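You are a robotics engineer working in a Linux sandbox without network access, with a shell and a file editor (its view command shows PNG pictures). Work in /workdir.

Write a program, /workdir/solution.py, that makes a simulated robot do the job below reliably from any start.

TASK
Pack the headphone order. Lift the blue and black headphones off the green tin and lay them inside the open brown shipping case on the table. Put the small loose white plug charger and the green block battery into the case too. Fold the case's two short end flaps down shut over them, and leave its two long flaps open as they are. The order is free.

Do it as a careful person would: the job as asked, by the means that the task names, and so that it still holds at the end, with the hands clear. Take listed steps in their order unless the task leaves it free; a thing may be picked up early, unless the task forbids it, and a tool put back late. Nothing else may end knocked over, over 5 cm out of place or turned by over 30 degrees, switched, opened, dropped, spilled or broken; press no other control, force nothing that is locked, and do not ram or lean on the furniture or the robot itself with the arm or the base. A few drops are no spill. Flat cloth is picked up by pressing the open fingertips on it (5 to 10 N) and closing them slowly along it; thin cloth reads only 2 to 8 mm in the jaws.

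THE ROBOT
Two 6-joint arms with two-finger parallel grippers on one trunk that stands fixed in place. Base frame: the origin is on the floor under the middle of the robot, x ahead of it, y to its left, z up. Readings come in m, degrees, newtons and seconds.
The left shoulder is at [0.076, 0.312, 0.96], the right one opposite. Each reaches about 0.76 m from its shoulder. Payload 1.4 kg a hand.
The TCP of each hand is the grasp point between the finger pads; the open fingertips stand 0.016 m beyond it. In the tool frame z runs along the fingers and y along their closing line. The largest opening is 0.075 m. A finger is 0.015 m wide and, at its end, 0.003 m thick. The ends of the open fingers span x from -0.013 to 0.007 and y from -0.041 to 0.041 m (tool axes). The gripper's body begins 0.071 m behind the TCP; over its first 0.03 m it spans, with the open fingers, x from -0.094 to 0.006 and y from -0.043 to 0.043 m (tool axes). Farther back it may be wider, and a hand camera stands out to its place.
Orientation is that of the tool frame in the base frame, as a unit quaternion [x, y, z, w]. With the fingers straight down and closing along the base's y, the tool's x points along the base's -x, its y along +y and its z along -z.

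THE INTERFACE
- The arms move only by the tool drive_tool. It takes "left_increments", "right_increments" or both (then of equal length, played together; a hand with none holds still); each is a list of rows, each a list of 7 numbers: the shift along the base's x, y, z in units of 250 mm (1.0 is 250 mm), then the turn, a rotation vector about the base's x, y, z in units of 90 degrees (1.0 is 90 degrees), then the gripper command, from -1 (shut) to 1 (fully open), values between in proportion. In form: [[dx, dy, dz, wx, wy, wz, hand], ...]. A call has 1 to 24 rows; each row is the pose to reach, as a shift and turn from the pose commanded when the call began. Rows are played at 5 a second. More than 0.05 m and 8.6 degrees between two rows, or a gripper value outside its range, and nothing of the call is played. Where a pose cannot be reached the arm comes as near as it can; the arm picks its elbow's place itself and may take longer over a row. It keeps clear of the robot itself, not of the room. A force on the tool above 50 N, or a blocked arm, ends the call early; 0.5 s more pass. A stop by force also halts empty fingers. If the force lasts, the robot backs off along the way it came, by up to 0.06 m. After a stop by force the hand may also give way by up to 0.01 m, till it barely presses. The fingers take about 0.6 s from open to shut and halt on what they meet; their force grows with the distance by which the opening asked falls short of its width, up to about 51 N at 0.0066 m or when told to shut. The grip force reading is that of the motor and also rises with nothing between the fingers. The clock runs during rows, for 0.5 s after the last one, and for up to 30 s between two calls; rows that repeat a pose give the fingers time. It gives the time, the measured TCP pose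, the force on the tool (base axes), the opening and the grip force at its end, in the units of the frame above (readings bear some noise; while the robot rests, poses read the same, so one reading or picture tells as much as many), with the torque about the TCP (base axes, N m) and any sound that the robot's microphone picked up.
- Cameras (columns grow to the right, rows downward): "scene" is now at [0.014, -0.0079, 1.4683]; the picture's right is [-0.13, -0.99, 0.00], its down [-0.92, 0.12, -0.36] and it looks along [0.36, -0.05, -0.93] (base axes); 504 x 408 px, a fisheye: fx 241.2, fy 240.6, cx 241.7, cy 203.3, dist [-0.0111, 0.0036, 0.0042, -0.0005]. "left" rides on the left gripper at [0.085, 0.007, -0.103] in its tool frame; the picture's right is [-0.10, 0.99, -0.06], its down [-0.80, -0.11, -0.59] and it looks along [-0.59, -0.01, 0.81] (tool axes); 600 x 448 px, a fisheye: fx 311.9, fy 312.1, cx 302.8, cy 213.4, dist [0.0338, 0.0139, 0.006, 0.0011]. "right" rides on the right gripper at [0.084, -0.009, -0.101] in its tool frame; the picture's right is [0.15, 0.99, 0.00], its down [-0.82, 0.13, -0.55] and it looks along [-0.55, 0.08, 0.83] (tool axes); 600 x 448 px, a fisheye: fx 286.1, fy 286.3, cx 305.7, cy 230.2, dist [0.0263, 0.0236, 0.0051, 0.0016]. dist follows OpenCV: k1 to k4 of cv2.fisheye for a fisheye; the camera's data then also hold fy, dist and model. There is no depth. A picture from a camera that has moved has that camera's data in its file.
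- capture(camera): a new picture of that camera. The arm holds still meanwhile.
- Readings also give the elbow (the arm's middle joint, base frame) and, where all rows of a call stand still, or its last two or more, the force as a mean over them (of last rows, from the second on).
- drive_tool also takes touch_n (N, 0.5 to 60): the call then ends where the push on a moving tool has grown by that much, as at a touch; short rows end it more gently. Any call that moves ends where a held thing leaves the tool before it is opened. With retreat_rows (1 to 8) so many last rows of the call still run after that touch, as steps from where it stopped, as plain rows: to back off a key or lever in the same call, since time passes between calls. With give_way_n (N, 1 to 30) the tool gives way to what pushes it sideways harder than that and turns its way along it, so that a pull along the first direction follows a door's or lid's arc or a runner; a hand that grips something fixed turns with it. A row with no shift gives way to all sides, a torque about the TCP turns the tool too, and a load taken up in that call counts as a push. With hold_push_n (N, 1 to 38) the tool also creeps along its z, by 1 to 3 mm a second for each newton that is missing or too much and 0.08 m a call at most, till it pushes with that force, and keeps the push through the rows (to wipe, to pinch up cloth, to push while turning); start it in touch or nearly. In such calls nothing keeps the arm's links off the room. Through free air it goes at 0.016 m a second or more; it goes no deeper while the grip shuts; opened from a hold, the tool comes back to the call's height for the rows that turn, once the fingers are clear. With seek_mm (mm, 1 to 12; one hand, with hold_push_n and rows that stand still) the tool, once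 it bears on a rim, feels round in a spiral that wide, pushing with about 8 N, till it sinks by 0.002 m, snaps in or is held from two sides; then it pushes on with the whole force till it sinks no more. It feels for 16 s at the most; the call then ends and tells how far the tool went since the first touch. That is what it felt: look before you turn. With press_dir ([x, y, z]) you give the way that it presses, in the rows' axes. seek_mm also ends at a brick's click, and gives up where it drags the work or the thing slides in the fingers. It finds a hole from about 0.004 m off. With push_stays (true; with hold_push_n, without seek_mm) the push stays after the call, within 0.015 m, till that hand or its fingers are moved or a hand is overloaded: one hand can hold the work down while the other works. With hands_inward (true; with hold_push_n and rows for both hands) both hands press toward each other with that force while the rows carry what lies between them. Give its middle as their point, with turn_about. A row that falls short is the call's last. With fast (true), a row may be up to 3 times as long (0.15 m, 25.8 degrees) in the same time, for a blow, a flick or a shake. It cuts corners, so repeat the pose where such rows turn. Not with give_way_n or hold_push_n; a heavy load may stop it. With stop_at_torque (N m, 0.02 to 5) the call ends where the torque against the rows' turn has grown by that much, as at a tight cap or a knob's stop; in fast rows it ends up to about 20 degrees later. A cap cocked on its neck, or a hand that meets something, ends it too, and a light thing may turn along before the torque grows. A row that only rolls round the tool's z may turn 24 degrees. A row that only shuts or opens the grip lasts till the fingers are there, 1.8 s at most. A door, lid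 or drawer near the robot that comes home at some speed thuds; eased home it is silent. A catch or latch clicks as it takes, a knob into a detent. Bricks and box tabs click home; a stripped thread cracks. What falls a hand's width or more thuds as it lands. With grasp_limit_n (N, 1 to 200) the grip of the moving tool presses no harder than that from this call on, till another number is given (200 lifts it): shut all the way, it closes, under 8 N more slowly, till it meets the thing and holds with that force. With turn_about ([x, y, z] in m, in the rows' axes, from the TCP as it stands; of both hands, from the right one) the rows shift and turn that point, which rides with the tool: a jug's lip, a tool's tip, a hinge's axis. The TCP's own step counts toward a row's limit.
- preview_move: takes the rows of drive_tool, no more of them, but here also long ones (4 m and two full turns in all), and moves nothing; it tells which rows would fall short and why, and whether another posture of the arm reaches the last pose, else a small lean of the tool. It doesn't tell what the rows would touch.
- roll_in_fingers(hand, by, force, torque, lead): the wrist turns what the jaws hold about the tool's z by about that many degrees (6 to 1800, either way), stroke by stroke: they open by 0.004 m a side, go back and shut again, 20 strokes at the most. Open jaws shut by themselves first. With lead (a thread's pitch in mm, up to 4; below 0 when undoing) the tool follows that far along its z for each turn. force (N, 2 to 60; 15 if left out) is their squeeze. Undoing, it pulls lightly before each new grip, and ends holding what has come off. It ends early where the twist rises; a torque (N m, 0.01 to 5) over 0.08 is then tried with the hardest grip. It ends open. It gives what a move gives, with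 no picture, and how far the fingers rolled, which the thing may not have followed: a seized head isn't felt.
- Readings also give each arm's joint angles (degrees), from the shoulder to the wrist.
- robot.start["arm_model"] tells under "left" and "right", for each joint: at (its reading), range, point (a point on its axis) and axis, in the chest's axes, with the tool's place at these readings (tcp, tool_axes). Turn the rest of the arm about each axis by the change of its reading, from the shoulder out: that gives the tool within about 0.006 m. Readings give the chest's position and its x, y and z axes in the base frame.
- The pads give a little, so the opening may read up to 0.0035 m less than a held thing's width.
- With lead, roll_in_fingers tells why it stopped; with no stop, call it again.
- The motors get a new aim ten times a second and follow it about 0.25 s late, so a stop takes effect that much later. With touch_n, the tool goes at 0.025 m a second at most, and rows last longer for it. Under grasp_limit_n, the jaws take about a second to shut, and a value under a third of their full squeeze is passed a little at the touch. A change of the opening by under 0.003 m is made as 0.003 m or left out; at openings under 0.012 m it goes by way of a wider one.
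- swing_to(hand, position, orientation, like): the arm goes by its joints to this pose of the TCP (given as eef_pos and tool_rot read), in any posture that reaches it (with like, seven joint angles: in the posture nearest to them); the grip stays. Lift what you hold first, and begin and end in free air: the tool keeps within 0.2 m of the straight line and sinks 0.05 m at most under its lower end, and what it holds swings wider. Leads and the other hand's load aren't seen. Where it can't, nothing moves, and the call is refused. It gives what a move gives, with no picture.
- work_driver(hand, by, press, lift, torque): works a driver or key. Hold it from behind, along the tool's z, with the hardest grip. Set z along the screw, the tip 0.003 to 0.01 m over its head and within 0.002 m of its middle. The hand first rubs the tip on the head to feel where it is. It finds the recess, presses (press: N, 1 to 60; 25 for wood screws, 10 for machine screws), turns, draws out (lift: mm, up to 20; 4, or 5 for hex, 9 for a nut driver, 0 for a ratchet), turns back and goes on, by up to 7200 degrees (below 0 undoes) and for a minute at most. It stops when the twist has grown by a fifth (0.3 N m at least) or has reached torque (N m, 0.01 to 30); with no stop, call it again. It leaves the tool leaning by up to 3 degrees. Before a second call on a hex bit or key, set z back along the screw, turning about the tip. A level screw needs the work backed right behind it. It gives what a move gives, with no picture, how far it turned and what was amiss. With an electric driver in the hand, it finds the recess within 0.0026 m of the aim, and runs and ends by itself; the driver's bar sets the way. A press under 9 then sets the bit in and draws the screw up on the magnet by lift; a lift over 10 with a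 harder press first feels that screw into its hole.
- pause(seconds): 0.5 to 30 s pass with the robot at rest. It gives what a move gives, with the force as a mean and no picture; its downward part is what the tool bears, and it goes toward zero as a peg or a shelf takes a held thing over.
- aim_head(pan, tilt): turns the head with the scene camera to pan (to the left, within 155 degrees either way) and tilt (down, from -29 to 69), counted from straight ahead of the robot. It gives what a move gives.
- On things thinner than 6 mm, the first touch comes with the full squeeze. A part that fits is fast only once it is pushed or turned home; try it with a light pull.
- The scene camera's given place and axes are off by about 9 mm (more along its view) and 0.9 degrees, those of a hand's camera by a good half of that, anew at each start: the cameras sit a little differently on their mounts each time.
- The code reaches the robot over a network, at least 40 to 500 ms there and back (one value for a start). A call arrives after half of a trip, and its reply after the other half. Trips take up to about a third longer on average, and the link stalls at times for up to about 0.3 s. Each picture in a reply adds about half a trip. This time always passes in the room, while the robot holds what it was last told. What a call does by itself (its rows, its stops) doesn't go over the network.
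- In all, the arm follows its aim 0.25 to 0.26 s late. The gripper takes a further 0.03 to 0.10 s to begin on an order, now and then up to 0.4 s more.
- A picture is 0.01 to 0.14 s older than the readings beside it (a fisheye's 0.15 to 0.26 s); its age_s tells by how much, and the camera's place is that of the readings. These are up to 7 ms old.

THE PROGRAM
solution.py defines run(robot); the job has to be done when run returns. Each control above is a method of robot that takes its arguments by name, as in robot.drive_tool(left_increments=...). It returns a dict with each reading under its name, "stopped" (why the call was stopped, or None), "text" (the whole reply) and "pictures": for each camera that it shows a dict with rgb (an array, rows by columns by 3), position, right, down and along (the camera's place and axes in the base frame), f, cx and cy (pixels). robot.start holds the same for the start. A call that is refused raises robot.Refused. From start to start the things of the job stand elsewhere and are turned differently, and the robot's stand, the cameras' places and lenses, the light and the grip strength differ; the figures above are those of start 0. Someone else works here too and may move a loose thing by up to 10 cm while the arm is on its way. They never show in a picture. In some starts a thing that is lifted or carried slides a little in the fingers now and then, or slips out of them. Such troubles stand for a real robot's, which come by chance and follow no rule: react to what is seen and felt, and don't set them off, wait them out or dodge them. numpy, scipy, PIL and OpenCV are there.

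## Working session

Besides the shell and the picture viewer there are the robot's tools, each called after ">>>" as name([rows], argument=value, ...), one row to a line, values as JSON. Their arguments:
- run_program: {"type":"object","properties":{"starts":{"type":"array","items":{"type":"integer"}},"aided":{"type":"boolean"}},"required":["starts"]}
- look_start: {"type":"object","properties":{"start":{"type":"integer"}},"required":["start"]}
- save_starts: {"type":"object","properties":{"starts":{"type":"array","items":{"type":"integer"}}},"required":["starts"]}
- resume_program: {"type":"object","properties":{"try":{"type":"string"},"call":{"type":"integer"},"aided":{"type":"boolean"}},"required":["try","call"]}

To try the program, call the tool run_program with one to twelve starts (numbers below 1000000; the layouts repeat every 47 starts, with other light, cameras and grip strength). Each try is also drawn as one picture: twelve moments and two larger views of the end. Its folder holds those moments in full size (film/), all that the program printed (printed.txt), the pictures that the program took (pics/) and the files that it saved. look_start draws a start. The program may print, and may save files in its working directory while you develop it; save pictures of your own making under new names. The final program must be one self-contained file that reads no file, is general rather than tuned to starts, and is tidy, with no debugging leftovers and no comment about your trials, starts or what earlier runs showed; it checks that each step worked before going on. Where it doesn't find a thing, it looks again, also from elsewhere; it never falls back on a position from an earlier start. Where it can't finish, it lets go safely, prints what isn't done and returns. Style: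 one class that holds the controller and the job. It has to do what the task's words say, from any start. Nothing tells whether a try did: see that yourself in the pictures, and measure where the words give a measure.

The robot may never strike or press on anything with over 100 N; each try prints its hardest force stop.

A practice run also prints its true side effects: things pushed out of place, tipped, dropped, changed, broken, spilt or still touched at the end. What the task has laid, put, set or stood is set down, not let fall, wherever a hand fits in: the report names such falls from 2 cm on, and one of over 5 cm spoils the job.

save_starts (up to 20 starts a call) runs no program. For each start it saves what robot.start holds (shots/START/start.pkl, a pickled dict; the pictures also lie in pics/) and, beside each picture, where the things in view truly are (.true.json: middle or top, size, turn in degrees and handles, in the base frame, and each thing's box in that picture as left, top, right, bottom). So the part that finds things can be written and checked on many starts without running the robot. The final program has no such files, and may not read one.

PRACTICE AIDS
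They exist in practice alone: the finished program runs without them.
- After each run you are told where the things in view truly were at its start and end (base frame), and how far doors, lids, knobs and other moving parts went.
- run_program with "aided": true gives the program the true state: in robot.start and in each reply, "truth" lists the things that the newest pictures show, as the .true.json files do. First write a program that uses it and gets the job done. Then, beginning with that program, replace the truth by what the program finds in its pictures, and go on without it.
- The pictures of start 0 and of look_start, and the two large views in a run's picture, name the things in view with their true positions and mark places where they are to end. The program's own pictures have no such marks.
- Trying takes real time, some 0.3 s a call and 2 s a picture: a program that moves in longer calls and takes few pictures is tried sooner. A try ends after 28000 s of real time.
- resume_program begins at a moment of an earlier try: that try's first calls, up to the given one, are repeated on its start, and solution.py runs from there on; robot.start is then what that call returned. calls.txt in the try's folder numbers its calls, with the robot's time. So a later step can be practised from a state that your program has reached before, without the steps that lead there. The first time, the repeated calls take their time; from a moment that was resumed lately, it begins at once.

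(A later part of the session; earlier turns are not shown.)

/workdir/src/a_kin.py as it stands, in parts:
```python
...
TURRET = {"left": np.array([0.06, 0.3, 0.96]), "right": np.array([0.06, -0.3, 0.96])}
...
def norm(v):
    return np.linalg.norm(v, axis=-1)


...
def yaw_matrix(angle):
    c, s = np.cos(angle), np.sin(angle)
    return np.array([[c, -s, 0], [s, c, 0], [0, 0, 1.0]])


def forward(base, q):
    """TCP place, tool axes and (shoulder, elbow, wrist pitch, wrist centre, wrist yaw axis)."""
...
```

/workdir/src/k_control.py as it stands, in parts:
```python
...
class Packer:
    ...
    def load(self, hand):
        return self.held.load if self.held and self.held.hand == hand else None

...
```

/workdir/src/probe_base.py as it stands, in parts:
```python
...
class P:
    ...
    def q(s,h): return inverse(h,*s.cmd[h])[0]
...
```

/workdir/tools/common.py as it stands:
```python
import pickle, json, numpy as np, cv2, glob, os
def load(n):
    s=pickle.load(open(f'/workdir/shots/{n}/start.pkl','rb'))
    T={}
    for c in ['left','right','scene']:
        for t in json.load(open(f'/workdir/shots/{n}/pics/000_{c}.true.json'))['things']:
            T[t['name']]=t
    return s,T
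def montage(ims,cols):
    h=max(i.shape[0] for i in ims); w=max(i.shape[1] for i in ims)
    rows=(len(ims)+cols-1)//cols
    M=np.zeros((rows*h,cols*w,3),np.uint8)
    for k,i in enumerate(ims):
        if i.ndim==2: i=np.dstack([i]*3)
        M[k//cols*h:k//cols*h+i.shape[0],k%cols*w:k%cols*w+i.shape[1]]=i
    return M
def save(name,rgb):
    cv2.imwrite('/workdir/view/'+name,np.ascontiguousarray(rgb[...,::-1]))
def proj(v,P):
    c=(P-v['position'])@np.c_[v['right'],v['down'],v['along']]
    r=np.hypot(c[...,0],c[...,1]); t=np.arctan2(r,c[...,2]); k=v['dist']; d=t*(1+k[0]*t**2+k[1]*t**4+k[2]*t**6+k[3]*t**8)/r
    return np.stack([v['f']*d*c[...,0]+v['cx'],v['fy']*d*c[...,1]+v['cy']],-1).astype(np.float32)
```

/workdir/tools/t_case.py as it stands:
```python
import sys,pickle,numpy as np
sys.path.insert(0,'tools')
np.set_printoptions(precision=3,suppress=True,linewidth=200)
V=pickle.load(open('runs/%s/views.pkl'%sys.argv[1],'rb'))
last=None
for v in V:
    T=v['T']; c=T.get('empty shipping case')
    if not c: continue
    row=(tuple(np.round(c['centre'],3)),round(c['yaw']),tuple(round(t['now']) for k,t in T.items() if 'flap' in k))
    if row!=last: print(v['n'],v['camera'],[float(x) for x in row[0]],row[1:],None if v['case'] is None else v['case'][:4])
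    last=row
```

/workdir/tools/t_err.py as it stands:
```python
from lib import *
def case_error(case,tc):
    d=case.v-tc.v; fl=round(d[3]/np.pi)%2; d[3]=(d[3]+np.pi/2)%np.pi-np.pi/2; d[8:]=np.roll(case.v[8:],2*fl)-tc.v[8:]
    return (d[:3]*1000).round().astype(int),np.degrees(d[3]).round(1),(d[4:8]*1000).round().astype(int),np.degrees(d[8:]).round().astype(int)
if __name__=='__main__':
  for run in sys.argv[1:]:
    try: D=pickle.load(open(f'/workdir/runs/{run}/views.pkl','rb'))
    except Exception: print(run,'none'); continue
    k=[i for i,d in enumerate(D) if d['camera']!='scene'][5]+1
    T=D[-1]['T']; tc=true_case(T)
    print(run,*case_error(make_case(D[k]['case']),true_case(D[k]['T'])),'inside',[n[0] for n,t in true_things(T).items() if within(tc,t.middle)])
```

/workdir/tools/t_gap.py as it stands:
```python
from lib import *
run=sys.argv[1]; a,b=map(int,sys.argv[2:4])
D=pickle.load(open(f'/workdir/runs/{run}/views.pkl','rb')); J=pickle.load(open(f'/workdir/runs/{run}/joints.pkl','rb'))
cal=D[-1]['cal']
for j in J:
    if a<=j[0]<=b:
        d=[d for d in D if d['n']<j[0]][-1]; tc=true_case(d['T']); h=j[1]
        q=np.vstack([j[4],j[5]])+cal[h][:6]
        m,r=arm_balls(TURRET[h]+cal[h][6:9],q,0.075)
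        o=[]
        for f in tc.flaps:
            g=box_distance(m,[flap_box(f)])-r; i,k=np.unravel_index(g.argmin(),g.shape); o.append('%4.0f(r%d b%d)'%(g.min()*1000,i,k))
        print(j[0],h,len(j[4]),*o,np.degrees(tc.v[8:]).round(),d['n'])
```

>>> run_program(starts=[46,93,60,61,62,63], aided=true)

```text
start 46: the program ran to its end; ended at 536 s after 247 calls; force stops 0; side effects: none; picture: runs/023_start46/film.png
truly, at the start (base frame, m): headphones middle [0.357, 0.708, 0.909], turned -69.0 degrees; plug charger middle [0.741, 0.193, 0.822], turned 115.0 degrees; empty shipping case middle [0.553, 0.367, 0.871], turned -114.0 degrees; block battery middle [0.633, 0.125, 0.836], turned 160.0 degrees; empty shipping case right flap middle [0.479, 0.199, 0.995], turned to 16.7 degrees (shut -90.0, open 60.0); empty shipping case left flap middle [0.633, 0.55, 0.988], turned to 31.8 degrees (shut -90.0, open 60.0); empty shipping case front flap middle [0.389, 0.439, 0.983], turned to 45.2 degrees (shut -90.0, open 60.0); empty shipping case back flap middle [0.716, 0.295, 0.983], turned to 45.1 degrees (shut -90.0, open 60.0); biscuit tin lid middle [0.357, 0.708, 0.862], turned -69.0 degrees; granite tile middle [0.869, 0.52, 0.819], turned -69.0 degrees; biscuit tin middle [0.357, 0.708, 0.838], turned -69.0 degrees
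truly, at the end (base frame, m): headphones middle [0.542, 0.41, 0.856], turned 28.0 degrees; case top [0.548, 0.365, 0.817], turned -113.0 degrees; plug charger middle [0.57, 0.374, 0.829], turned -112.0 degrees; empty shipping case middle [0.548, 0.365, 0.871], turned -113.0 degrees; block battery middle [0.547, 0.438, 0.842], turned -83.0 degrees; empty shipping case right flap middle [0.509, 0.275, 0.932], turned to -90.0 degrees (shut -90.0, open 60.0); empty shipping case left flap middle [0.587, 0.456, 0.932], turned to -90.0 degrees (shut -90.0, open 60.0); empty shipping case front flap middle [0.383, 0.437, 0.982], turned to 46.5 degrees (shut -90.0, open 60.0)
truly, parts that move: empty shipping case right flap turns from -90 (shut) to 60 (open) degrees: 16.7 at the start, -90 to 27.3 on the way, -90 at the end; empty shipping case left flap turns from -90 (shut) to 60 (open) degrees: 31.8 at the start, -90 to 32.4 on the way, -90 at the end; empty shipping case front flap turns from -90 (shut) to 60 (open) degrees: 45.2 at the start, 45.2 to 46.5 on the way, 46.5 at the end; empty shipping case back flap turns from -90 (shut) to 60 (open) degrees: 45.1 at the start, 45.1 to 46.2 on the way, 46.2 at the end; sound meter hold button slides from 0 (shut) to 1 (open) mm: -0 at the start, -0 to -0 on the way, -0 at the end; music player minus button slides from 0 (shut) to 1 (open) mm: -0 at the start, -0 to -0 on the way, -0 at the end; music player plus button slides from 0 (shut) to 1 (open) mm: -0 at the start, -0 to -0 on the way, -0 at the end; music player play button slides from 0 (shut) to 1 (open) mm: -0 at the start, -0 to -0 on the way, -0 at the end
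The order is packed and the end flaps are shut.

start 93: the program ran to its end; ended at 671 s after 301 calls; force stops 0; side effects: charger was dropped, not set down; plug charger was let fall 18 cm into its place; picture: runs/023_start93/film.png
truly, at the start (base frame, m): headphones middle [0.357, 0.708, 0.909], turned -69.0 degrees; plug charger middle [0.741, 0.193, 0.822], turned 115.0 degrees; empty shipping case middle [0.553, 0.367, 0.871], turned -114.0 degrees; block battery middle [0.633, 0.125, 0.836], turned 160.0 degrees; empty shipping case right flap middle [0.479, 0.199, 0.995], turned to 16.7 degrees (shut -90.0, open 60.0); empty shipping case left flap middle [0.633, 0.55, 0.988], turned to 31.8 degrees (shut -90.0, open 60.0); empty shipping case front flap middle [0.389, 0.439, 0.984], turned to 45.1 degrees (shut -90.0, open 60.0); empty shipping case back flap middle [0.716, 0.295, 0.983], turned to 45.2 degrees (shut -90.0, open 60.0); biscuit tin lid middle [0.357, 0.708, 0.862], turned -69.0 degrees; granite tile middle [0.869, 0.52, 0.819], turned -69.0 degrees; biscuit tin middle [0.357, 0.708, 0.838], turned -69.0 degrees
truly, at the end (base frame, m): headphones middle [0.554, 0.439, 0.856], turned 21.0 degrees; case top [0.539, 0.396, 0.817], turned -110.0 degrees; plug charger middle [0.595, 0.327, 0.829], turned -174.0 degrees; empty shipping case middle [0.539, 0.396, 0.871], turned -110.0 degrees; block battery middle [0.574, 0.291, 0.842], turned 63.0 degrees; empty shipping case right flap middle [0.506, 0.304, 0.932], turned to -90.0 degrees (shut -90.0, open 60.0); empty shipping case left flap middle [0.572, 0.489, 0.932], turned to -90.0 degrees (shut -90.0, open 60.0); empty shipping case front flap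 middle [0.363, 0.459, 0.973], turned to 56.4 degrees (shut -90.0, open 60.0)
truly, parts that move: empty shipping case right flap turns from -90 (shut) to 60 (open) degrees: 16.7 at the start, -90 to 32.8 on the way, -90 at the end; empty shipping case left flap turns from -90 (shut) to 60 (open) degrees: 31.8 at the start, -90 to 39.7 on the way, -90 at the end; empty shipping case front flap turns from -90 (shut) to 60 (open) degrees: 45.1 at the start, 45.1 to 56.4 on the way, 56.4 at the end; empty shipping case back flap turns from -90 (shut) to 60 (open) degrees: 45.2 at the start, 45.2 to 55.5 on the way, 55.5 at the end; music player minus button slides from 0 (shut) to 1 (open) mm: -0 at the start, -0 to -0 on the way, -0 at the end; music player plus button slides from 0 (shut) to 1 (open) mm: -0 at the start, -0 to -0 on the way, -0 at the end; music player play button slides from 0 (shut) to 1 (open) mm: -0 at the start, -0 to -0 on the way, -0 at the end
Setback: stopped in row 11 (left hand): the held thing left the tool; the commanded pose is now the measured one.
The order is packed and the end flaps are shut.

start 60: the program ran to its end; ended at 578 s after 259 calls; force stops 0; side effects: none; picture: runs/023_start60/film.png
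truly, at the start (base frame, m): headphones middle [0.729, 0.263, 0.793], turned -83.0 degrees; case top [0.57, 0.016, 0.717], turned -9.0 degrees; empty shipping case middle [0.57, 0.016, 0.762], turned -9.0 degrees; block battery middle [0.472, -0.268, 0.735], turned 98.0 degrees; empty shipping case right flap middle [0.719, -0.007, 0.865], turned to 16.3 degrees (shut -90.0, open 60.0); empty shipping case left flap middle [0.419, 0.039, 0.864], turned to 19.0 degrees (shut -90.0, open 60.0); empty shipping case front flap middle [0.548, -0.13, 0.855], turned to 45.1 degrees (shut -90.0, open 60.0)
truly, at the end (base frame, m): headphones middle [0.625, 0.026, 0.75], turned -48.0 degrees; case top [0.571, 0.013, 0.717], turned -10.0 degrees; plug charger middle [0.599, -0.013, 0.729], turned 133.0 degrees; empty shipping case middle [0.571, 0.013, 0.762], turned -10.0 degrees; block battery middle [0.626, 0.027, 0.74], turned 112.0 degrees; empty shipping case right flap middle [0.651, 0.0, 0.812], turned to -90.0 degrees (shut -90.0, open 60.0); empty shipping case left flap middle [0.491, 0.026, 0.812], turned to -90.0 degrees (shut -90.0, open 60.0)
truly, parts that move: empty shipping case right flap turns from -90 (shut) to 60 (open) degrees: 16.3 at the start, -90 to 16.4 on the way, -90 at the end; empty shipping case left flap turns from -90 (shut) to 60 (open) degrees: 19 at the start, -90 to 21.6 on the way, -90 at the end; empty shipping case front flap turns from -90 (shut) to 60 (open) degrees: 45.1 at the start, 45.1 to 46 on the way, 46 at the end; empty shipping case back flap turns from -90 (shut) to 60 (open) degrees: 45.1 at the start, 45.1 to 46 on the way, 46 at the end; music player minus button slides from 0 (shut) to 1 (open) mm: -0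 at the start, -0 to -0 on the way, -0 at the end; music player plus button slides from 0 (shut) to 1 (open) mm: -0 at the start, -0 to -0 on the way, -0 at the end; music player play button slides from 0 (shut) to 1 (open) mm: -0 at the start, -0 to -0 on the way, -0 at the end
Setback: the charger cannot be seen where expected.
The order is packed and the end flaps are shut.

start 61: the program ran to its end; ended at 383 s after 184 calls; force stops 0; side effects: none; picture: runs/023_start61/film.png
truly, at the start (base frame, m): headphones middle [0.575, 0.408, 0.925], turned -100.0 degrees; case top [0.503, 0.051, 0.831], turned 79.0 degrees; plug charger middle [0.454, -0.284, 0.838], turned 95.0 degrees; empty shipping case middle [0.503, 0.051, 0.887], turned 79.0 degrees; block battery middle [0.445, -0.216, 0.85], turned 49.0 degrees; empty shipping case right flap middle [0.544, 0.269, 0.991], turned to 52.0 degrees (shut -90.0, open 60.0); empty shipping case left flap middle [0.465, -0.151, 1.007], turned to 32.0 degrees (shut -90.0, open 60.0); biscuit tin lid middle [0.575, 0.408, 0.878], turned -100.0 degrees; biscuit tin middle [0.575, 0.408, 0.853], turned -100.0 degrees; empty shipping case back flap middle [0.323, 0.085, 1.002], turned to 45.2 degrees (shut -90.0, open 60.0); empty shipping case front flap middle [0.683, 0.017, 1.002], turned to 45.1 degrees (shut -90.0, open 60.0)
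truly, at the end (base frame, m): headphones middle [0.522, -0.006, 0.872], turned -137.0 degrees; case top [0.508, 0.048, 0.831], turned 78.0 degrees; plug charger middle [0.471, 0.053, 0.845], turned -75.0 degrees; empty shipping case middle [0.508, 0.048, 0.887], turned 78.0 degrees; block battery middle [0.543, -0.027, 0.857], turned -33.0 degrees; empty shipping case right flap middle [0.528, 0.147, 0.949], turned to -90.0 degrees (shut -90.0, open 60.0); empty shipping case left flap middle [0.487, -0.051, 0.949], turned to -90.0 degrees (shut -90.0, open 60.0)
truly, parts that move: empty shipping case right flap turns from -90 (shut) to 60 (open) degrees: 52 at the start, -90 to 52.1 on the way, -90 at the end; empty shipping case left flap turns from -90 (shut) to 60 (open) degrees: 32 at the start, -90 to 32.3 on the way, -90 at the end; empty shipping case back flap turns from -90 (shut) to 60 (open) degrees: 45.2 at the start, 45.2 to 45.8 on the way, 45.8 at the end; empty shipping case front flap turns from -90 (shut) to 60 (open) degrees: 45.1 at the start, 45.1 to 45.7 on the way, 45.7 at the end; music player minus button slides from 0 (shut) to 2 (open) mm: -0 at the start, -0 to -0 on the way, -0 at the end; music player plus button slides from 0 (shut) to 2 (open) mm: -0 at the start, -0 to -0 on the way, -0 at the end; music player play button slides from 0 (shut) to 2 (open) mm: -0 at the start, -0 to -0 on the way, -0 at the end
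The order is packed and the end flaps are shut.

start 62: the program ran to its end; ended at 427 s after 204 calls; force stops 0; side effects: none; picture: runs/023_start62/film.png
truly, at the start (base frame, m): headphones middle [0.54, 0.259, 0.795], turned -90.0 degrees; case top [0.495, -0.115, 0.721], turned 0.0 degrees; empty shipping case middle [0.495, -0.115, 0.765], turned 0.0 degrees; block battery middle [0.357, -0.278, 0.738], turned 144.0 degrees; empty shipping case right flap middle [0.65, -0.114, 0.863], turned to 24.0 degrees (shut -90.0, open 60.0); empty shipping case left flap middle [0.323, -0.116, 0.851], turned to 46.4 degrees (shut -90.0, open 60.0); empty shipping case front flap middle [0.496, -0.26, 0.856], turned to 45.1 degrees (shut -90.0, open 60.0); empty shipping case back flap middle [0.494, 0.029, 0.856], turned to 45.0 degrees (shut -90.0, open 60.0); biscuit tin lid middle [0.54, 0.259, 0.758], turned -90.0 degrees; biscuit tin middle [0.54, 0.259, 0.738], turned -90.0 degrees
truly, at the end (base frame, m): headphones middle [0.494, -0.126, 0.753], turned 130.0 degrees; case top [0.492, -0.116, 0.721], turned -1.0 degrees; plug charger middle [0.543, -0.079, 0.731], turned -141.0 degrees; empty shipping case middle [0.492, -0.116, 0.765], turned -1.0 degrees; block battery middle [0.397, -0.089, 0.743], turned 155.0 degrees; empty shipping case right flap middle [0.572, -0.117, 0.814], turned to -90.0 degrees (shut -90.0, open 60.0); empty shipping case left flap middle [0.412, -0.116, 0.814], turned to -90.0 degrees (shut -90.0, open 60.0)
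truly, parts that move: empty shipping case right flap turns from -90 (shut) to 60 (open) degrees: 24 at the start, -90 to 24 on the way, -90 at the end; empty shipping case left flap turns from -90 (shut) to 60 (open) degrees: 46.4 at the start, -90 to 46.8 on the way, -90 at the end; empty shipping case front flap turns from -90 (shut) to 60 (open) degrees: 45.1 at the start, 45.1 to 45.7 on the way, 45.7 at the end; empty shipping case back flap turns from -90 (shut) to 60 (open) degrees: 45 at the start, 45 to 45.7 on the way, 45.7 at the end; spray bottle trigger turns from 0 (shut) to 20 (open) degrees: -0 at the start, -0 to -0 on the way, -0 at the end; sound meter hold button slides from 0 (shut) to 1 (open) mm: -0 at the start, -0 to -0 on the way, -0 at the end; sound meter power button slides from 0 (shut) to 1 (open) mm: -0 at the start, -0 to -0 on the way, -0 at the end; music player minus button slides from 0 (shut) to 1 (open) mm: -0 at the start, -0 to -0 on the way, -0 at the end
The order is packed and the end flaps are shut.

start 63: the program ran to its end; ended at 414 s after 181 calls; force stops 0; side effects: none; picture: runs/023_start63/film.png
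truly, at the start (base frame, m): headphones middle [0.672, 0.309, 0.896], turned -94.0 degrees; case top [0.539, -0.122, 0.809], turned -102.0 degrees; plug charger middle [0.496, -0.368, 0.816], turned -98.0 degrees; empty shipping case middle [0.539, -0.122, 0.86], turned -102.0 degrees; block battery middle [0.426, -0.369, 0.829], turned 79.0 degrees; empty shipping case right flap middle [0.498, -0.304, 0.972], turned to 30.0 degrees (shut -90.0, open 60.0); empty shipping case left flap middle [0.581, 0.068, 0.966], turned to 39.6 degrees (shut -90.0, open 60.0); biscuit tin lid middle [0.671, 0.309, 0.852], turned -94.0 degrees; biscuit tin middle [0.671, 0.309, 0.83], turned -94.0 degrees; empty shipping case front flap middle [0.375, -0.086, 0.966], turned to 45.1 degrees (shut -90.0, open 60.0); empty shipping case back flap middle [0.703, -0.158, 0.966], turned to 45.1 degrees (shut -90.0, open 60.0)
truly, at the end (base frame, m): headphones middle [0.672, 0.3, 0.897], turned -108.0 degrees; case top [0.569, -0.107, 0.809], turned -102.0 degrees; plug charger middle [0.592, -0.154, 0.822], turned 126.0 degrees; empty shipping case middle [0.569, -0.107, 0.86], turned -102.0 degrees; block battery middle [0.58, -0.055, 0.835], turned 142.0 degrees; empty shipping case right flap middle [0.53, -0.289, 0.972], turned to 30.2 degrees (shut -90.0, open 60.0); empty shipping case left flap middle [0.612, 0.095, 0.953], turned to 55.5 degrees (shut -90.0, open 60.0)
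truly, parts that move: empty shipping case right flap turns from -90 (shut) to 60 (open) degrees: 30 at the start, 30 to 30.2 on the way, 30.2 at the end; empty shipping case left flap turns from -90 (shut) to 60 (open) degrees: 39.6 at the start, 39.6 to 55.5 on the way, 55.5 at the end; empty shipping case front flap turns from -90 (shut) to 60 (open) degrees: 45.1 at the start, 45.1 to 45.5 on the way, 45.5 at the end; empty shipping case back flap turns from -90 (shut) to 60 (open) degrees: 45.1 at the start, 45.1 to 45.4 on the way, 45.4 at the end; music player minus button slides from 0 (shut) to 1 (open) mm: -0 at the start, -0 to -0 on the way, -0 at the end; music player plus button slides from 0 (shut) to 1 (open) mm: -0 at the start, -0 to -0 on the way, -0 at the end; music player play button slides from 0 (shut) to 1 (open) mm: -0 at the start, -0 to -0 on the way, -0 at the end; sound meter hold button slides from 0 (shut) to 1 (open) mm: -0 at the start, -0 to -0 on the way, -0 at the end
Setback: the charger cannot be seen where expected.
Setback: the left arm fell short.
Setback: the left arm fell short.
Setback: the left arm fell short.
Setback: the left arm fell short.
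Setback: the left arm fell short.
Setback: the left arm fell short.
Setback: the case has been moved.
Setback: the left arm fell short.
Setback: stopped in row 14 (left hand): the held thing left the tool; the commanded pose is now the measured one.
Not done: packing the headphones, setting the headphones down, all that follows.
```

```bash
cd /workdir && N=$(grep -n "fell short" runs/023_start63/log.txt | head -1 | cut -d: -f1); sed -n "$((N-32)),$((N+22))p" runs/023_start63/log.txt | grep -v "photograph\|> settle" | cut -c1-260; grep "out of reach" runs/023_start63/log.txt | sed 's/.*approached//' 
```

```text
   #135 left 8 t 317.3 [0.6314, 0.2449, 0.9021] F [-2.0, -0.2, 2.1] open 0.075 0.1  
      off [ 2. -0.  3.]
   #136 left 1 t 318.3 [0.6306, 0.2449, 0.8993] F [-0.1, 0.6, 0.8] open 0.075 0.0  
      off [ 2. -1.  1.]
> set_grip left 0.000 45
   #137 left 3 t 321.0 [0.6312, 0.245, 0.8995] F [0.2, 0.2, 0.5] open 0.0335 39.7  
   #138 left 10 t 324.4 [0.6261, 0.2457, 0.9455] F [-1.9, 0.8, -4.3] open 0.0323 39.3  
      off [ -3.   0. -25.]
> set_down [-0.64   1.199  0.59   0.755 -0.681  0.643] {name=headphones v=[ 0.56  -0.171  0.813 -1.487  1.085]}
> approach left [-0.64   1.199  0.59   0.755 -0.681  0.643] 0.035
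> travel left [-0.697  0.913  0.606  0.92  -0.433  0.773]
   #139 left 24 t 330.2 [0.5411, -0.0522, 1.1745] F [5.7, -3.2, 4.6] open 0.0308 45.8  
   #140 left 11 t 333.2 [0.4846, -0.1096, 0.9892] F [3.8, -2.3, 2.0] open 0.0302 42.2  
      off [-1.  6. -2.]
> case_has_moved
   #142 capture scene
< case_has_moved False 0.1s
   #143 left 12 t 338.5 [0.4894, -0.1289, 0.9057] F [-6.7, 5.0, -0.3] open 0.0302 41.9  
      off [ 0. -1. 10.]
   #144 left 1 t 339.6 [0.4918, -0.1305, 0.9053] F [3.6, -2.1, 2.3] open 0.0302 42.4  
      off [ 2. -3.  9.]
   #145 left 1 t 340.7 [0.4957, -0.1315, 0.9033] F [-9.1, 5.1, 1.2] open 0.0302 41.3  
      off [ 6. -4.  7.]
< approach <(4, 6)> 0.2s
> arrive left <(4, 6)> False
   #146 left 5 t 342.5 [0.5099, -0.1425, 0.8902] F [0.0, -1.3, 6.0] open 0.03 39.7  
      off [ 16. -10.  31.]
   #147 left 3 t 344.1 [0.5089, -0.1432, 0.8831] F [1.0, -1.2, 5.7] open 0.0295 38.0  
! settle the left arm fell short
! arrive the left arm fell short
! set_down the left arm fell short
! pack the left arm fell short
> recover
> set_grip left 0.000 45
   #149 left 3 t 347.4 [0.5087, -0.1433, 0.8829] F [-1.8, 1.0, 6.1] open 0.0295 38.4  
! set_grip the left arm fell short
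! recover the left arm fell short
> recover
> set_grip left 0.000 45
   #151 left 3 t 350.6 [0.5087, -0.1433, 0.8829] F [-1.1, -0.1, 4.5] open 0.0295 38.1  
! set_grip the left arm fell short
! recover the left arm fell short
> recover
> set_grip left 0.000 45
   #153 left 3 t 353.9 [0.5087, -0.1433, 0.8829] F [-1.2, 0.8, 5.3] open 0.0295 37.9  
! set_grip the left arm fell short
! recover the left arm fell short
> recover
> set_grip left 0.000 45
   #155 left 3 t 357.1 [0.5086, -0.1432, 0.8828] F [-0.5, 1.1, 6.1] open 0.0295 37.9  
! set_grip the left arm fell short
```

```bash
cd /workdir && N=$(grep -n "held thing left" runs/023_start93/log.txt | head -1 | cut -d: -f1); sed -n "$((N-48)),$((N+1))p" runs/023_start93/log.txt | grep -v "photograph\|> settle\|case_has\|capture" | cut -c1-200
```

```text
  found {name=charger u=[0.742 0.18  0.816 1.921 1.036] v=[0.742 0.18  0.816 1.921 0.045 0.036 0.025] quality=0.787 stance=0 close=2}
< locate {name=charger u=[0.742 0.18  0.816 1.921 1.036] v=[0.742 0.18  0.816 1.921 0.045 0.036 0.025] quality=0.787 stance=0 close=2} 5.6s
> room_for_headphones charger
> best_transfer headphones {v=[0.575 0.503 0.817 1.053 0.325 0.261 0.12  0.13  0.653 0.788 0.405 0.778]}
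< best_transfer {hand=left cost=0.691 taken=0.174 u=[-0.356  0.002  0.016  0.006 -0.001  0.023  0.013  1.621  0.006  0.276]} 0.6s
< room_for_headphones ({name=headphones v=[0.576 0.529 0.822 1.99  1.164]}) 0.6s
> best_transfer charger {v=[0.575 0.503 0.817 1.053 0.325 0.261 0.12  0.13  0.653 0.788 0.405 0.778]} ({name=headphones v=[0.576 0.529 0.822 1.99  1.164]})
< best_transfer {hand=left cost=5.514 taken=5.198 u=[-0.842 -0.342  0.6   -0.004  0.004  0.017 -0.016  1.658  0.106  0.05 ]} 0.3s
< plan_packing {hand=left cost=5.514 taken=5.198 u=[-0.842 -0.342  0.6   -0.004  0.004  0.017 -0.016  1.658  0.106  0.05 ]} 20.5s
> take {hand=left cost=5.514 taken=5.198 u=[-0.842 -0.342  0.6   -0.004  0.004  0.017 -0.016  1.658  0.106  0.05 ]}
> approach left [-0.191  1.326  0.514  0.413 -0.108  0.532] 0.065
> travel left [-0.307  1.066  0.698  0.366  0.145  0.511]
   #119 left 13 t 312.7 [0.7268, 0.1404, 0.9575] F [-15.7, 4.3, -2.7] open 0.0748 0.0  
      off [-1. -0.  9.]
   #122 left 8 t 316.3 [0.7322, 0.1425, 0.8975] F [-14.2, 3.3, -1.1] open 0.0748 0.0  
      off [-0. -2.  9.]
   #123 left 1 t 317.1 [0.7319, 0.1441, 0.8871] F [-11.6, 1.8, -1.1] open 0.0748 0.1  
      off [-0. -1. -1.]
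< approach <(5, 6)> 0.1s
> last_look {hand=left cost=5.514 taken=5.198 u=[-0.842 -0.342  0.6   -0.004  0.004  0.017 -0.016  1.658  0.106  0.05 ]}
  last look {name=charger u=[0.755 0.182 0.813 2.04  1.025] v=[0.755 0.182 0.813 2.04  0.044 0.036 0.025] quality=0.704 stance=0 close=1}
< last_look [0.002 0.006 0.001] 0.1s
> arrive left <(5, 6)> True
   #126 left 12 t 321.6 [0.7461, 0.1785, 0.8465] F [7.1, -1.6, 4.0] open 0.0748 0.0  
      off [-1. -4.  6.]
   #127 left 1 t 322.4 [0.7474, 0.1797, 0.846] F [8.1, -2.1, 4.4] open 0.0748 0.0  
      off [ 0. -3.  5.]
   #128 left 1 t 323.2 [0.7489, 0.1806, 0.8457] F [-7.5, 0.8, 5.4] open 0.0748 0.0  
      off [ 2. -2.  5.]
   #129 left 3 t 324.4 [0.7507, 0.181, 0.8455] F [2.2, -0.4, 7.4] open 0.0748 0.1  
      off [ 4. -1. 16.]
> set_grip left 0.000 35
   #130 left 3 t 326.7 [0.7531, 0.1827, 0.841] F [-4.9, 0.8, 2.7] open 0.0439 35.2  
   #131 left 19 t 331.3 [0.7372, 0.1582, 0.939] F [-11.3, 4.3, -2.8] open 0.0439 35.1  
      off [ -0.   4. -23.]
> set_down [ 0.391  0.78   1.464  0.1   -0.041 -0.108] {name=charger v=[0.597 0.51  0.822 3.58  0.045 0.036 0.025]}
> approach left [ 0.391  0.78   1.464  0.1   -0.041 -0.108] 0.035
> travel left [ 0.396  0.783  0.792  0.834 -0.064 -0.123]
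   #132 left 24 t 336.9 [0.6649, 0.3616, 1.171] F [-8.9, -1.2, -5.5] open 0.0439 34.2  
   #133 left 11 t 339.8 [0.6107, 0.5008, 1.0192] F [-10.5, -4.9, -5.3] open 0.0207 0.1 stopped in row 11 (left hand): the held thing left the tool; the commanded pose is now the measured one ['heard: 
! travel stopped in row 11 (left hand): the held thing left the tool; the commanded pose is now the measured one
```

```bash
cd /workdir && python tools/t_err.py $(cd runs; ls -d 023*); python tools/t_gap.py 023_start63 139 147; python tools/t_case.py 023_start63; grep "^< plan_packing" runs/023_start63/log.txt | cut -c1-170; python - <<'E'
import pickle,numpy as np
np.set_printoptions(precision=3,suppress=True,linewidth=200)
for j in pickle.load(open('/workdir/runs/023_start63/joints.pkl','rb')):
    if 138<=j[0]<=147: print(j[0],j[4][-1],j[5],np.degrees(j[4][-1]-j[5]).round(1))
D=pickle.load(open('/workdir/runs/023_start63/views.pkl','rb'))
print(D[-1]['cal']['left'])
for d in D:
    if d['n']>130: print(d['n'],d['camera'],d['T']['headphones'])
E
```

```text
023_start46 [-2  0  6] -0.2 [-4 -4 -1 -1] [1 0 0 0] inside ['h', 'c', 'b']
023_start60 [2 1 2] -0.3 [-1 -1 -1 -1] [ 1  0  1 -1] inside ['h', 'c', 'b']
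023_start61 [2 1 7] 0.7 [-5 -5 -2 -1] [ 1  1  0 -2] inside ['h', 'c', 'b']
023_start62 [-1  1  4] 0.4 [-3 -2 -1 -1] [ 1  0 -1 -1] inside ['h', 'c', 'b']
023_start63 [ 5 -1  5] 0.3 [-4 -4 -2 -1] [0 0 0 0] inside ['c', 'b']
023_start93 [ 2 -2  7] -0.4 [-5 -4 -1 -1] [ 0 -1  1  0] inside ['h', 'c', 'b']
140 left 35  135(r34 b11)  149(r34 b0)   54(r35 b37)   60(r35 b37) [30. 45. 40. 45.] 134
143 left 12  108(r12 b11)  105(r11 b8)   13(r9 b37)   15(r11 b18) [30. 45. 40. 45.] 142
144 left 1  107(r1 b11)  103(r0 b8)   16(r1 b37)   11(r0 b18) [30. 45. 40. 45.] 142
145 left 1  108(r1 b11)  103(r0 b8)   16(r1 b37)    7(r0 b18) [30. 45. 40. 45.] 142
146 left 5  104(r5 b11)   88(r5 b7)   23(r0 b37)    3(r1 b18) [30. 45. 40. 45.] 142
147 left 3  105(r3 b11)   87(r3 b8)   35(r3 b37)   -3(r2 b43) [30. 45. 40. 45.] 142
7 scene [0.539, -0.122, 0.86] (-102, (30, 40, 45, 45)) None
161 scene [0.569, -0.107, 0.86] (-102, (30, 56, 46, 45)) [ 0.545 -0.123  0.808  1.362]
< plan_packing {hand=right cost=0.103 taken=0.097 u=[-0.448 -0.07   0.015 -0.    -0.     0.057  0.002  1.066 -0.001 -0.048]} 0.8s
< plan_packing {hand=right cost=0.075 taken=0.068 u=[-0.542 -0.002 -0.042 -0.     0.    -0.058 -0.035 -2.469 -0.026 -0.004]} 1.3s
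< plan_packing {hand=right cost=1.730 taken=1.689 u=[-0.828  0.018 -0.222  0.001  0.    -0.051 -0.031 -2.596  0.006  0.031]} 1.3s
< plan_packing {hand=left cost=4.405 taken=0.749 u=[-0.81   0.068 -0.158 -0.006  0.001 -0.044 -0.025 -1.427  0.079 -0.061]} 0.3s
138 [-0.089  0.581  1.348  0.329 -0.081  0.192] [-0.083  0.605  1.359  0.342 -0.093  0.188] [-0.3 -1.3 -0.6 -0.7  0.7  0.2]
140 [-0.701  0.909  0.605  0.955 -0.438  0.769] [-0.694  0.911  0.597  0.981 -0.442  0.765] [-0.4 -0.1  0.4 -1.5  0.2  0.2]
143 [-0.643  1.161  0.511  0.902 -0.687  0.64 ] [-0.647  1.142  0.513  0.904 -0.677  0.648] [ 0.2  1.1 -0.1 -0.1 -0.5 -0.5]
144 [-0.64   1.174  0.51   0.901 -0.694  0.635] [-0.646  1.147  0.509  0.892 -0.678  0.647] [ 0.4  1.5  0.1  0.5 -0.9 -0.7]
145 [-0.637  1.183  0.512  0.908 -0.7    0.63 ] [-0.64   1.149  0.524  0.859 -0.693  0.645] [ 0.2  2.  -0.7  2.8 -0.4 -0.9]
146 [-0.639  1.217  0.589  0.796 -0.699  0.628] [-0.642  1.175  0.551  0.737 -0.691  0.656] [ 0.2  2.4  2.2  3.4 -0.5 -1.6]
147 [-0.64   1.23   0.615  0.83  -0.695  0.616] [-0.642  1.176  0.578  0.715 -0.697  0.665] [ 0.1  3.1  2.1  6.6  0.1 -2.8]
[ 0.004  0.004  0.001 -0.035  0.005  0.004 -0.007 -0.003  0.003  0.    -0.002 -0.005 -0.001 -0.004 -0.001]
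134 left {'name': 'headphones', 'centre': [0.672, 0.309, 0.896], 'size': [0.168, 0.186, 0.075], 'yaw': -94.0, 'tilt': 1, 'foot_top_z': [0.857, 0.935], 'handles': [[0.758, 0.303, 0.874]]}
142 scene {'name': 'headphones', 'centre': [0.555, -0.13, 0.956], 'size': [0.168, 0.186, 0.075], 'yaw': -170.0, 'tilt': 8, 'foot_top_z': [0.904, 1.009], 'handles': [[0.57, -0.212, 0.925]]}
161 scene {'name': 'headphones', 'centre': [0.666, 0.3, 0.942], 'size': [0.168, 0.186, 0.075], 'yaw': -101.0, 'tilt': 1, 'foot_top_z': [0.901, 0.982], 'handles': [[0.75, 0.284, 0.92]]}
167 scene {'name': 'headphones', 'centre': [0.04, 0.501, 1.142], 'size': [0.168, 0.186, 0.075], 'yaw': -10.0, 'tilt': 8, 'foot_top_z': [1.087, 1.196], 'handles': [[0.058, 0.583, 1.114]]}
171 scene {'name': 'headphones', 'centre': [0.665, 0.311, 0.939], 'size': [0.168, 0.186, 0.075], 'yaw': -100.0, 'tilt': 2, 'foot_top_z': [0.898, 0.98], 'handles': [[0.75, 0.295, 0.917]]}
181 scene {'name': 'headphones', 'centre': [0.672, 0.3, 0.897], 'size': [0.168, 0.186, 0.075], 'yaw': -108.0, 'tilt': 0, 'foot_top_z': [0.859, 0.934], 'handles': [[0.755, 0.272, 0.877]]}
```

View /workdir/runs/023_start63/film.png

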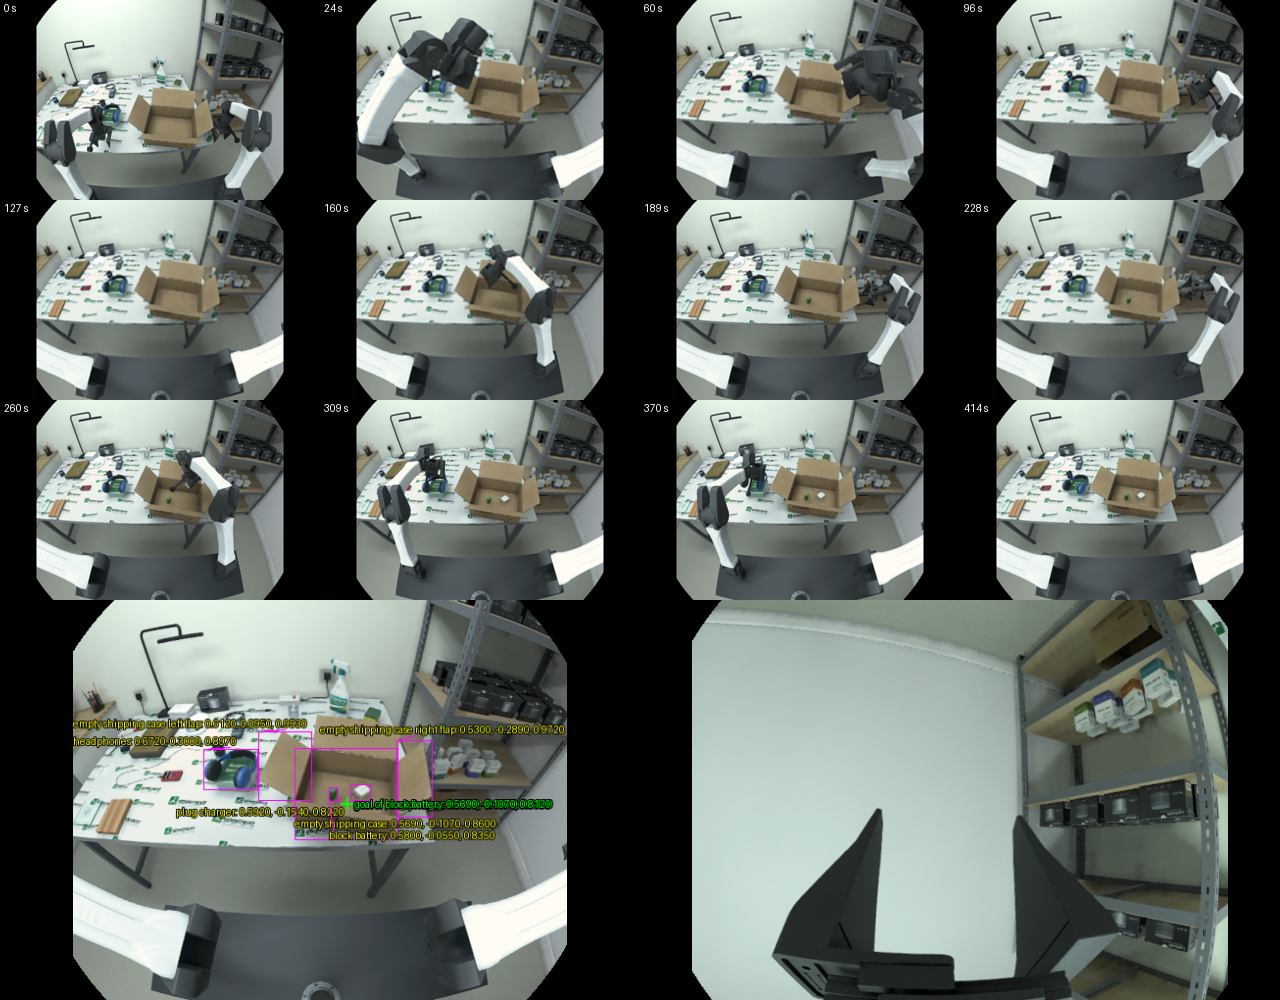

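```bash
cd /workdir && sed -n 4,16p src/b_geom.py; cat > tools/t_hang.py <<'E'
from lib import *
import re
NM={'headphones':'headphones','charger':'plug charger','battery':'block battery'}
R_={k:[] for k in NM}
for run in sys.argv[2:]:
    try: L=open(f'/workdir/runs/{run}/log.txt').read().split('\n'); D=pickle.load(open(f'/workdir/runs/{run}/views.pkl','rb')); J={j[0]:j for j in pickle.load(open(f'/workdir/runs/{run}/joints.pkl','rb'))}
    except Exception: continue
    cal=D[-1]['cal']; n=0; st=None
    def pose(n):
        j=J[max(k for k in J if k<=n)]; h=j[1]; q=j[5]+cal[h][:6]; return (*forward(TURRET[h]+cal[h][6:9],q)[:2],q,h)
    for i,l in enumerate(L):
        m=re.match(r'   #(\d+)',l)
        if m: n=int(m[1])
        if l.startswith('> pack '): name=l.split()[2]
        if l.startswith('> take'): st=dict(cost=float(re.search(r'cost=(\S+)',l)[1]))
        if st is None: continue
        if l.startswith('> set_grip') and ' 0.000 ' in l and 'n0' not in st: st['n0']=n+1
        if l.startswith('> set_down'): st['sd']=1; st['off']=[]
        if 'sd' in st and 'capture scene' in l and 'n1' not in st: st['n1']=n
        if 'sd' in st and l.startswith('< approach'): st['off']=st['off'][-1:]
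        if 'sd' in st and 'off [' in l: st['off'].append(int(float(re.search(r'\[(.*?)\]',l)[1].split()[2])))
        if 'n1' in st and (l.startswith('> set_grip') or l.startswith('!')):
            T0=[d for d in D if d['n']<st['n0']][-1]['T'][NM[name]]; T1=[d for d in D if d['n']==st['n1']][0]['T'][NM[name]]
            p0,R0,_,h=pose(st['n0']); p1,R1,q,h=pose(st['n1'])
            e=np.array(T1['centre'])-(p1+R1@R0.T@(T0['centre']-p0)); e=e@yaw_matrix(q[0])
            if T0['centre']!=T1['centre']:
                R_[name].append(np.r_[norm((p1-TURRET[h])[:2]),e*1000])
                if name in sys.argv[1]: print(run[4:],'c%.1f r0 %.2f r %.2f'%(st['cost'],norm((p0-TURRET[h])[:2]),norm((p1-TURRET[h])[:2])),(e*1000).round().astype(int),'tilt',T1['tilt'],'zoff',st['off'])
            st=None
for k,v in R_.items(): v=np.array(v); print(k,len(v),v.mean(0),v.std(0),np.polyfit(v[:,0],v[:,3],1))
E
python tools/t_hang.py headphones $(cd runs; ls -d 01[2-8]* 02*) | sed 's/start//; s/  */ /g'
```

```text
# The arm is a set of balls (x, y, z, radius); obstacles are boxes (middle, axes, half sizes).
FINGER_BALLS = np.array([
    [-0.002, 0.001, 0.011, 0.005], [-0.004, 0.001, 0.000, 0.008], [-0.001, 0.003, -0.016, 0.008],
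    [-0.018, 0.002, -0.017, 0.008], [-0.004, 0.007, -0.034, 0.011], [-0.022, 0.008, -0.034, 0.011],
    [-0.040, 0.005, -0.039, 0.011], [-0.008, 0.017, -0.060, 0.016], [-0.030, 0.018, -0.060, 0.016],
    [-0.057, 0.010, -0.060, 0.015], [-0.081, 0.005, -0.062, 0.013]])
BODY_BALLS = np.array(
    [[x, y, -0.080, 0.016] for x in (-0.080, -0.056, -0.032, -0.008) for y in (-0.028, 0.028)]
    + [[-0.044, 0, z, 0.032] for z in (-0.100, -0.135, -0.170)]
    + [[x, 0, -0.120, 0.012] for x in (0.0, 0.02, 0.04, 0.06)] + [[0.086, 0, -0.111, 0.026]])
FINGERS = 2 * len(FINGER_BALLS)
FINGERTIP = np.array([-0.002, 0.0, 0.016])
CARD = 0.002
13 c2.9 r0 0.63 r 0.56 [-1 2 -1] tilt 19 zoff [-5, 21, 20, 13]
15 c2.4 r0 0.45 r 0.55 [-1 5 -3] tilt 10 zoff [-11, 12, 12, 10]
16 c3.0 r0 0.58 r 0.63 [ 1 3 -3] tilt 3 zoff [-7, 3, 1, 1]
17 c4.7 r0 0.62 r 0.58 [-2 5 -1] tilt 6 zoff [-11, 8, 6, 4]
44 c2.1 r0 0.62 r 0.43 [ 4 7 -2] tilt 34 zoff [-4, 21, 6, 5]
9 c2.1 r0 0.68 r 0.41 [-1 18 -5] tilt 39 zoff [-5, 12, 10, 6]
18 c1.0 r0 0.50 r 0.52 [-2 2 -4] tilt 12 zoff [-2, 11, 9, 1]
19 c0.6 r0 0.42 r 0.42 [-4 -3 -2] tilt 6 zoff [-5, 8, 7, 5]
20 c0.7 r0 0.46 r 0.52 [ 2 -5 -6] tilt 6 zoff [-2, 4, 2, 2]
21 c2.1 r0 0.56 r 0.54 [ 6 2 -23] tilt 39 zoff [0, 1, 1, 2]
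22 c2.5 r0 0.43 r 0.56 [ 4 6 -1] tilt 24 zoff [2, 7, 3, 2]
23 c3.3 r0 0.56 r 0.58 [ 9 -5 -6] tilt 29 zoff [-7, 20, 11, 3]
24 c0.8 r0 0.50 r 0.54 [ 3 0 -7] tilt 14 zoff [0, 9, 7, 1]
25 c0.3 r0 0.37 r 0.49 [ -1 -1 -35] tilt 5 zoff [-5, 21, 20, 20]
26 c1.3 r0 0.48 r 0.58 [ 0 -3 -3] tilt 24 zoff [-1, 11, 11, 10]
27 c0.3 r0 0.39 r 0.50 [ 4 0 -10] tilt 2 zoff [2, 3, 3, 3]
28 c2.9 r0 0.42 r 0.50 [-3 -1 -5] tilt 12 zoff [-2, -3, -1]
29 c1.0 r0 0.37 r 0.55 [ 0 0 -2] tilt 12 zoff [-5, 6, 5, 5]
25 c0.4 r0 0.34 r 0.51 [ 1 3 -11] tilt 6 zoff [-3, 12, 6, 5]
26 c2.3 r0 0.48 r 0.57 [-2 2 -1] tilt 26 zoff [2, 5, 4, 4]
31 c2.9 r0 0.52 r 0.57 [ 7 -1 -1] tilt 30 zoff [-8, 4, 3, 3]
32 c0.9 r0 0.48 r 0.52 [ 4 5 -3] tilt 10 zoff [-2, 5, 4, 2]
33 c0.6 r0 0.52 r 0.49 [-2 8 -3] tilt 18 zoff [-2, 5, 4, 4]
34 c3.4 r0 0.52 r 0.58 [ 2 8 -1] tilt 35 zoff [-7, 33, 22, 16]
35 c2.2 r0 0.46 r 0.52 [ 0 -2 -1] tilt 15 zoff [1, 22, 19, 8]
36 c0.3 r0 0.46 r 0.48 [ -3 2 -11] tilt 19 zoff [-2, 16, 9, 4]
37 c2.4 r0 0.65 r 0.54 [-2 2 1] tilt 16 zoff [-6, 16, 15, 13]
38 c1.2 r0 0.52 r 0.54 [ 2 6 -3] tilt 13 zoff [0, 2]
42 c3.8 r0 0.49 r 0.60 [-3 -2 -5] tilt 14 zoff [-6, 9, 4, 4]
43 c1.9 r0 0.48 r 0.51 [-7 3 -1] tilt 19 zoff [0, 11, 7, 1]
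45 c2.2 r0 0.50 r 0.57 [-2 0 -6] tilt 11 zoff [-4, 18, 4, 2]
46 c0.3 r0 0.51 r 0.44 [-1 -3 3] tilt 29 zoff [-2, 7, 6, 6]
73 c1.7 r0 0.48 r 0.59 [-7 -3 -7] tilt 21 zoff [-1, 32, 23, 24]
84 c2.1 r0 0.66 r 0.55 [-1 3 4] tilt 9 zoff [-3, 4, 4, 3]
86 c2.5 r0 0.67 r 0.60 [-5 -7 -1] tilt 7 zoff [-5, 14, 7, 3]
93 c0.5 r0 0.51 r 0.32 [ -2 -1 -12] tilt 13 zoff [-1, 3, 2]
46 c0.9 r0 0.51 r 0.50 [-1 0 4] tilt 18 zoff [-2, 7, 3, 2]
60 c4.1 r0 0.62 r 0.50 [ 0 4 -13] tilt 34 zoff [-5, 24, 16, 8]
61 c0.6 r0 0.51 r 0.51 [-2 2 -3] tilt 11 zoff [-1, 15, 7, 6]
62 c2.3 r0 0.45 r 0.54 [ 5 2 -3] tilt 12 zoff [-4, 8, 3, 2]
63 c4.4 r0 0.57 r 0.59 [ -6 1 -48] tilt 8 zoff [7, 31]
93 c0.7 r0 0.52 r 0.50 [-8 11 1] tilt 22 zoff [2, 12, 5, 2]
headphones 42 [ 0.526 -0.392 1.871 -5.725] [0.059 3.714 4.512 9.456] [ 1.977 -6.766]
charger 39 [ 0.55 2.015 -15.06 -12.306] [ 0.077 24.26 74.141 55.666] [ 563.312 -321.939]
battery 42 [ 0.542 -1.744 -1.75 -2.087] [0.07 5.41 3.8 3.093] [-21.528 9.581]
```

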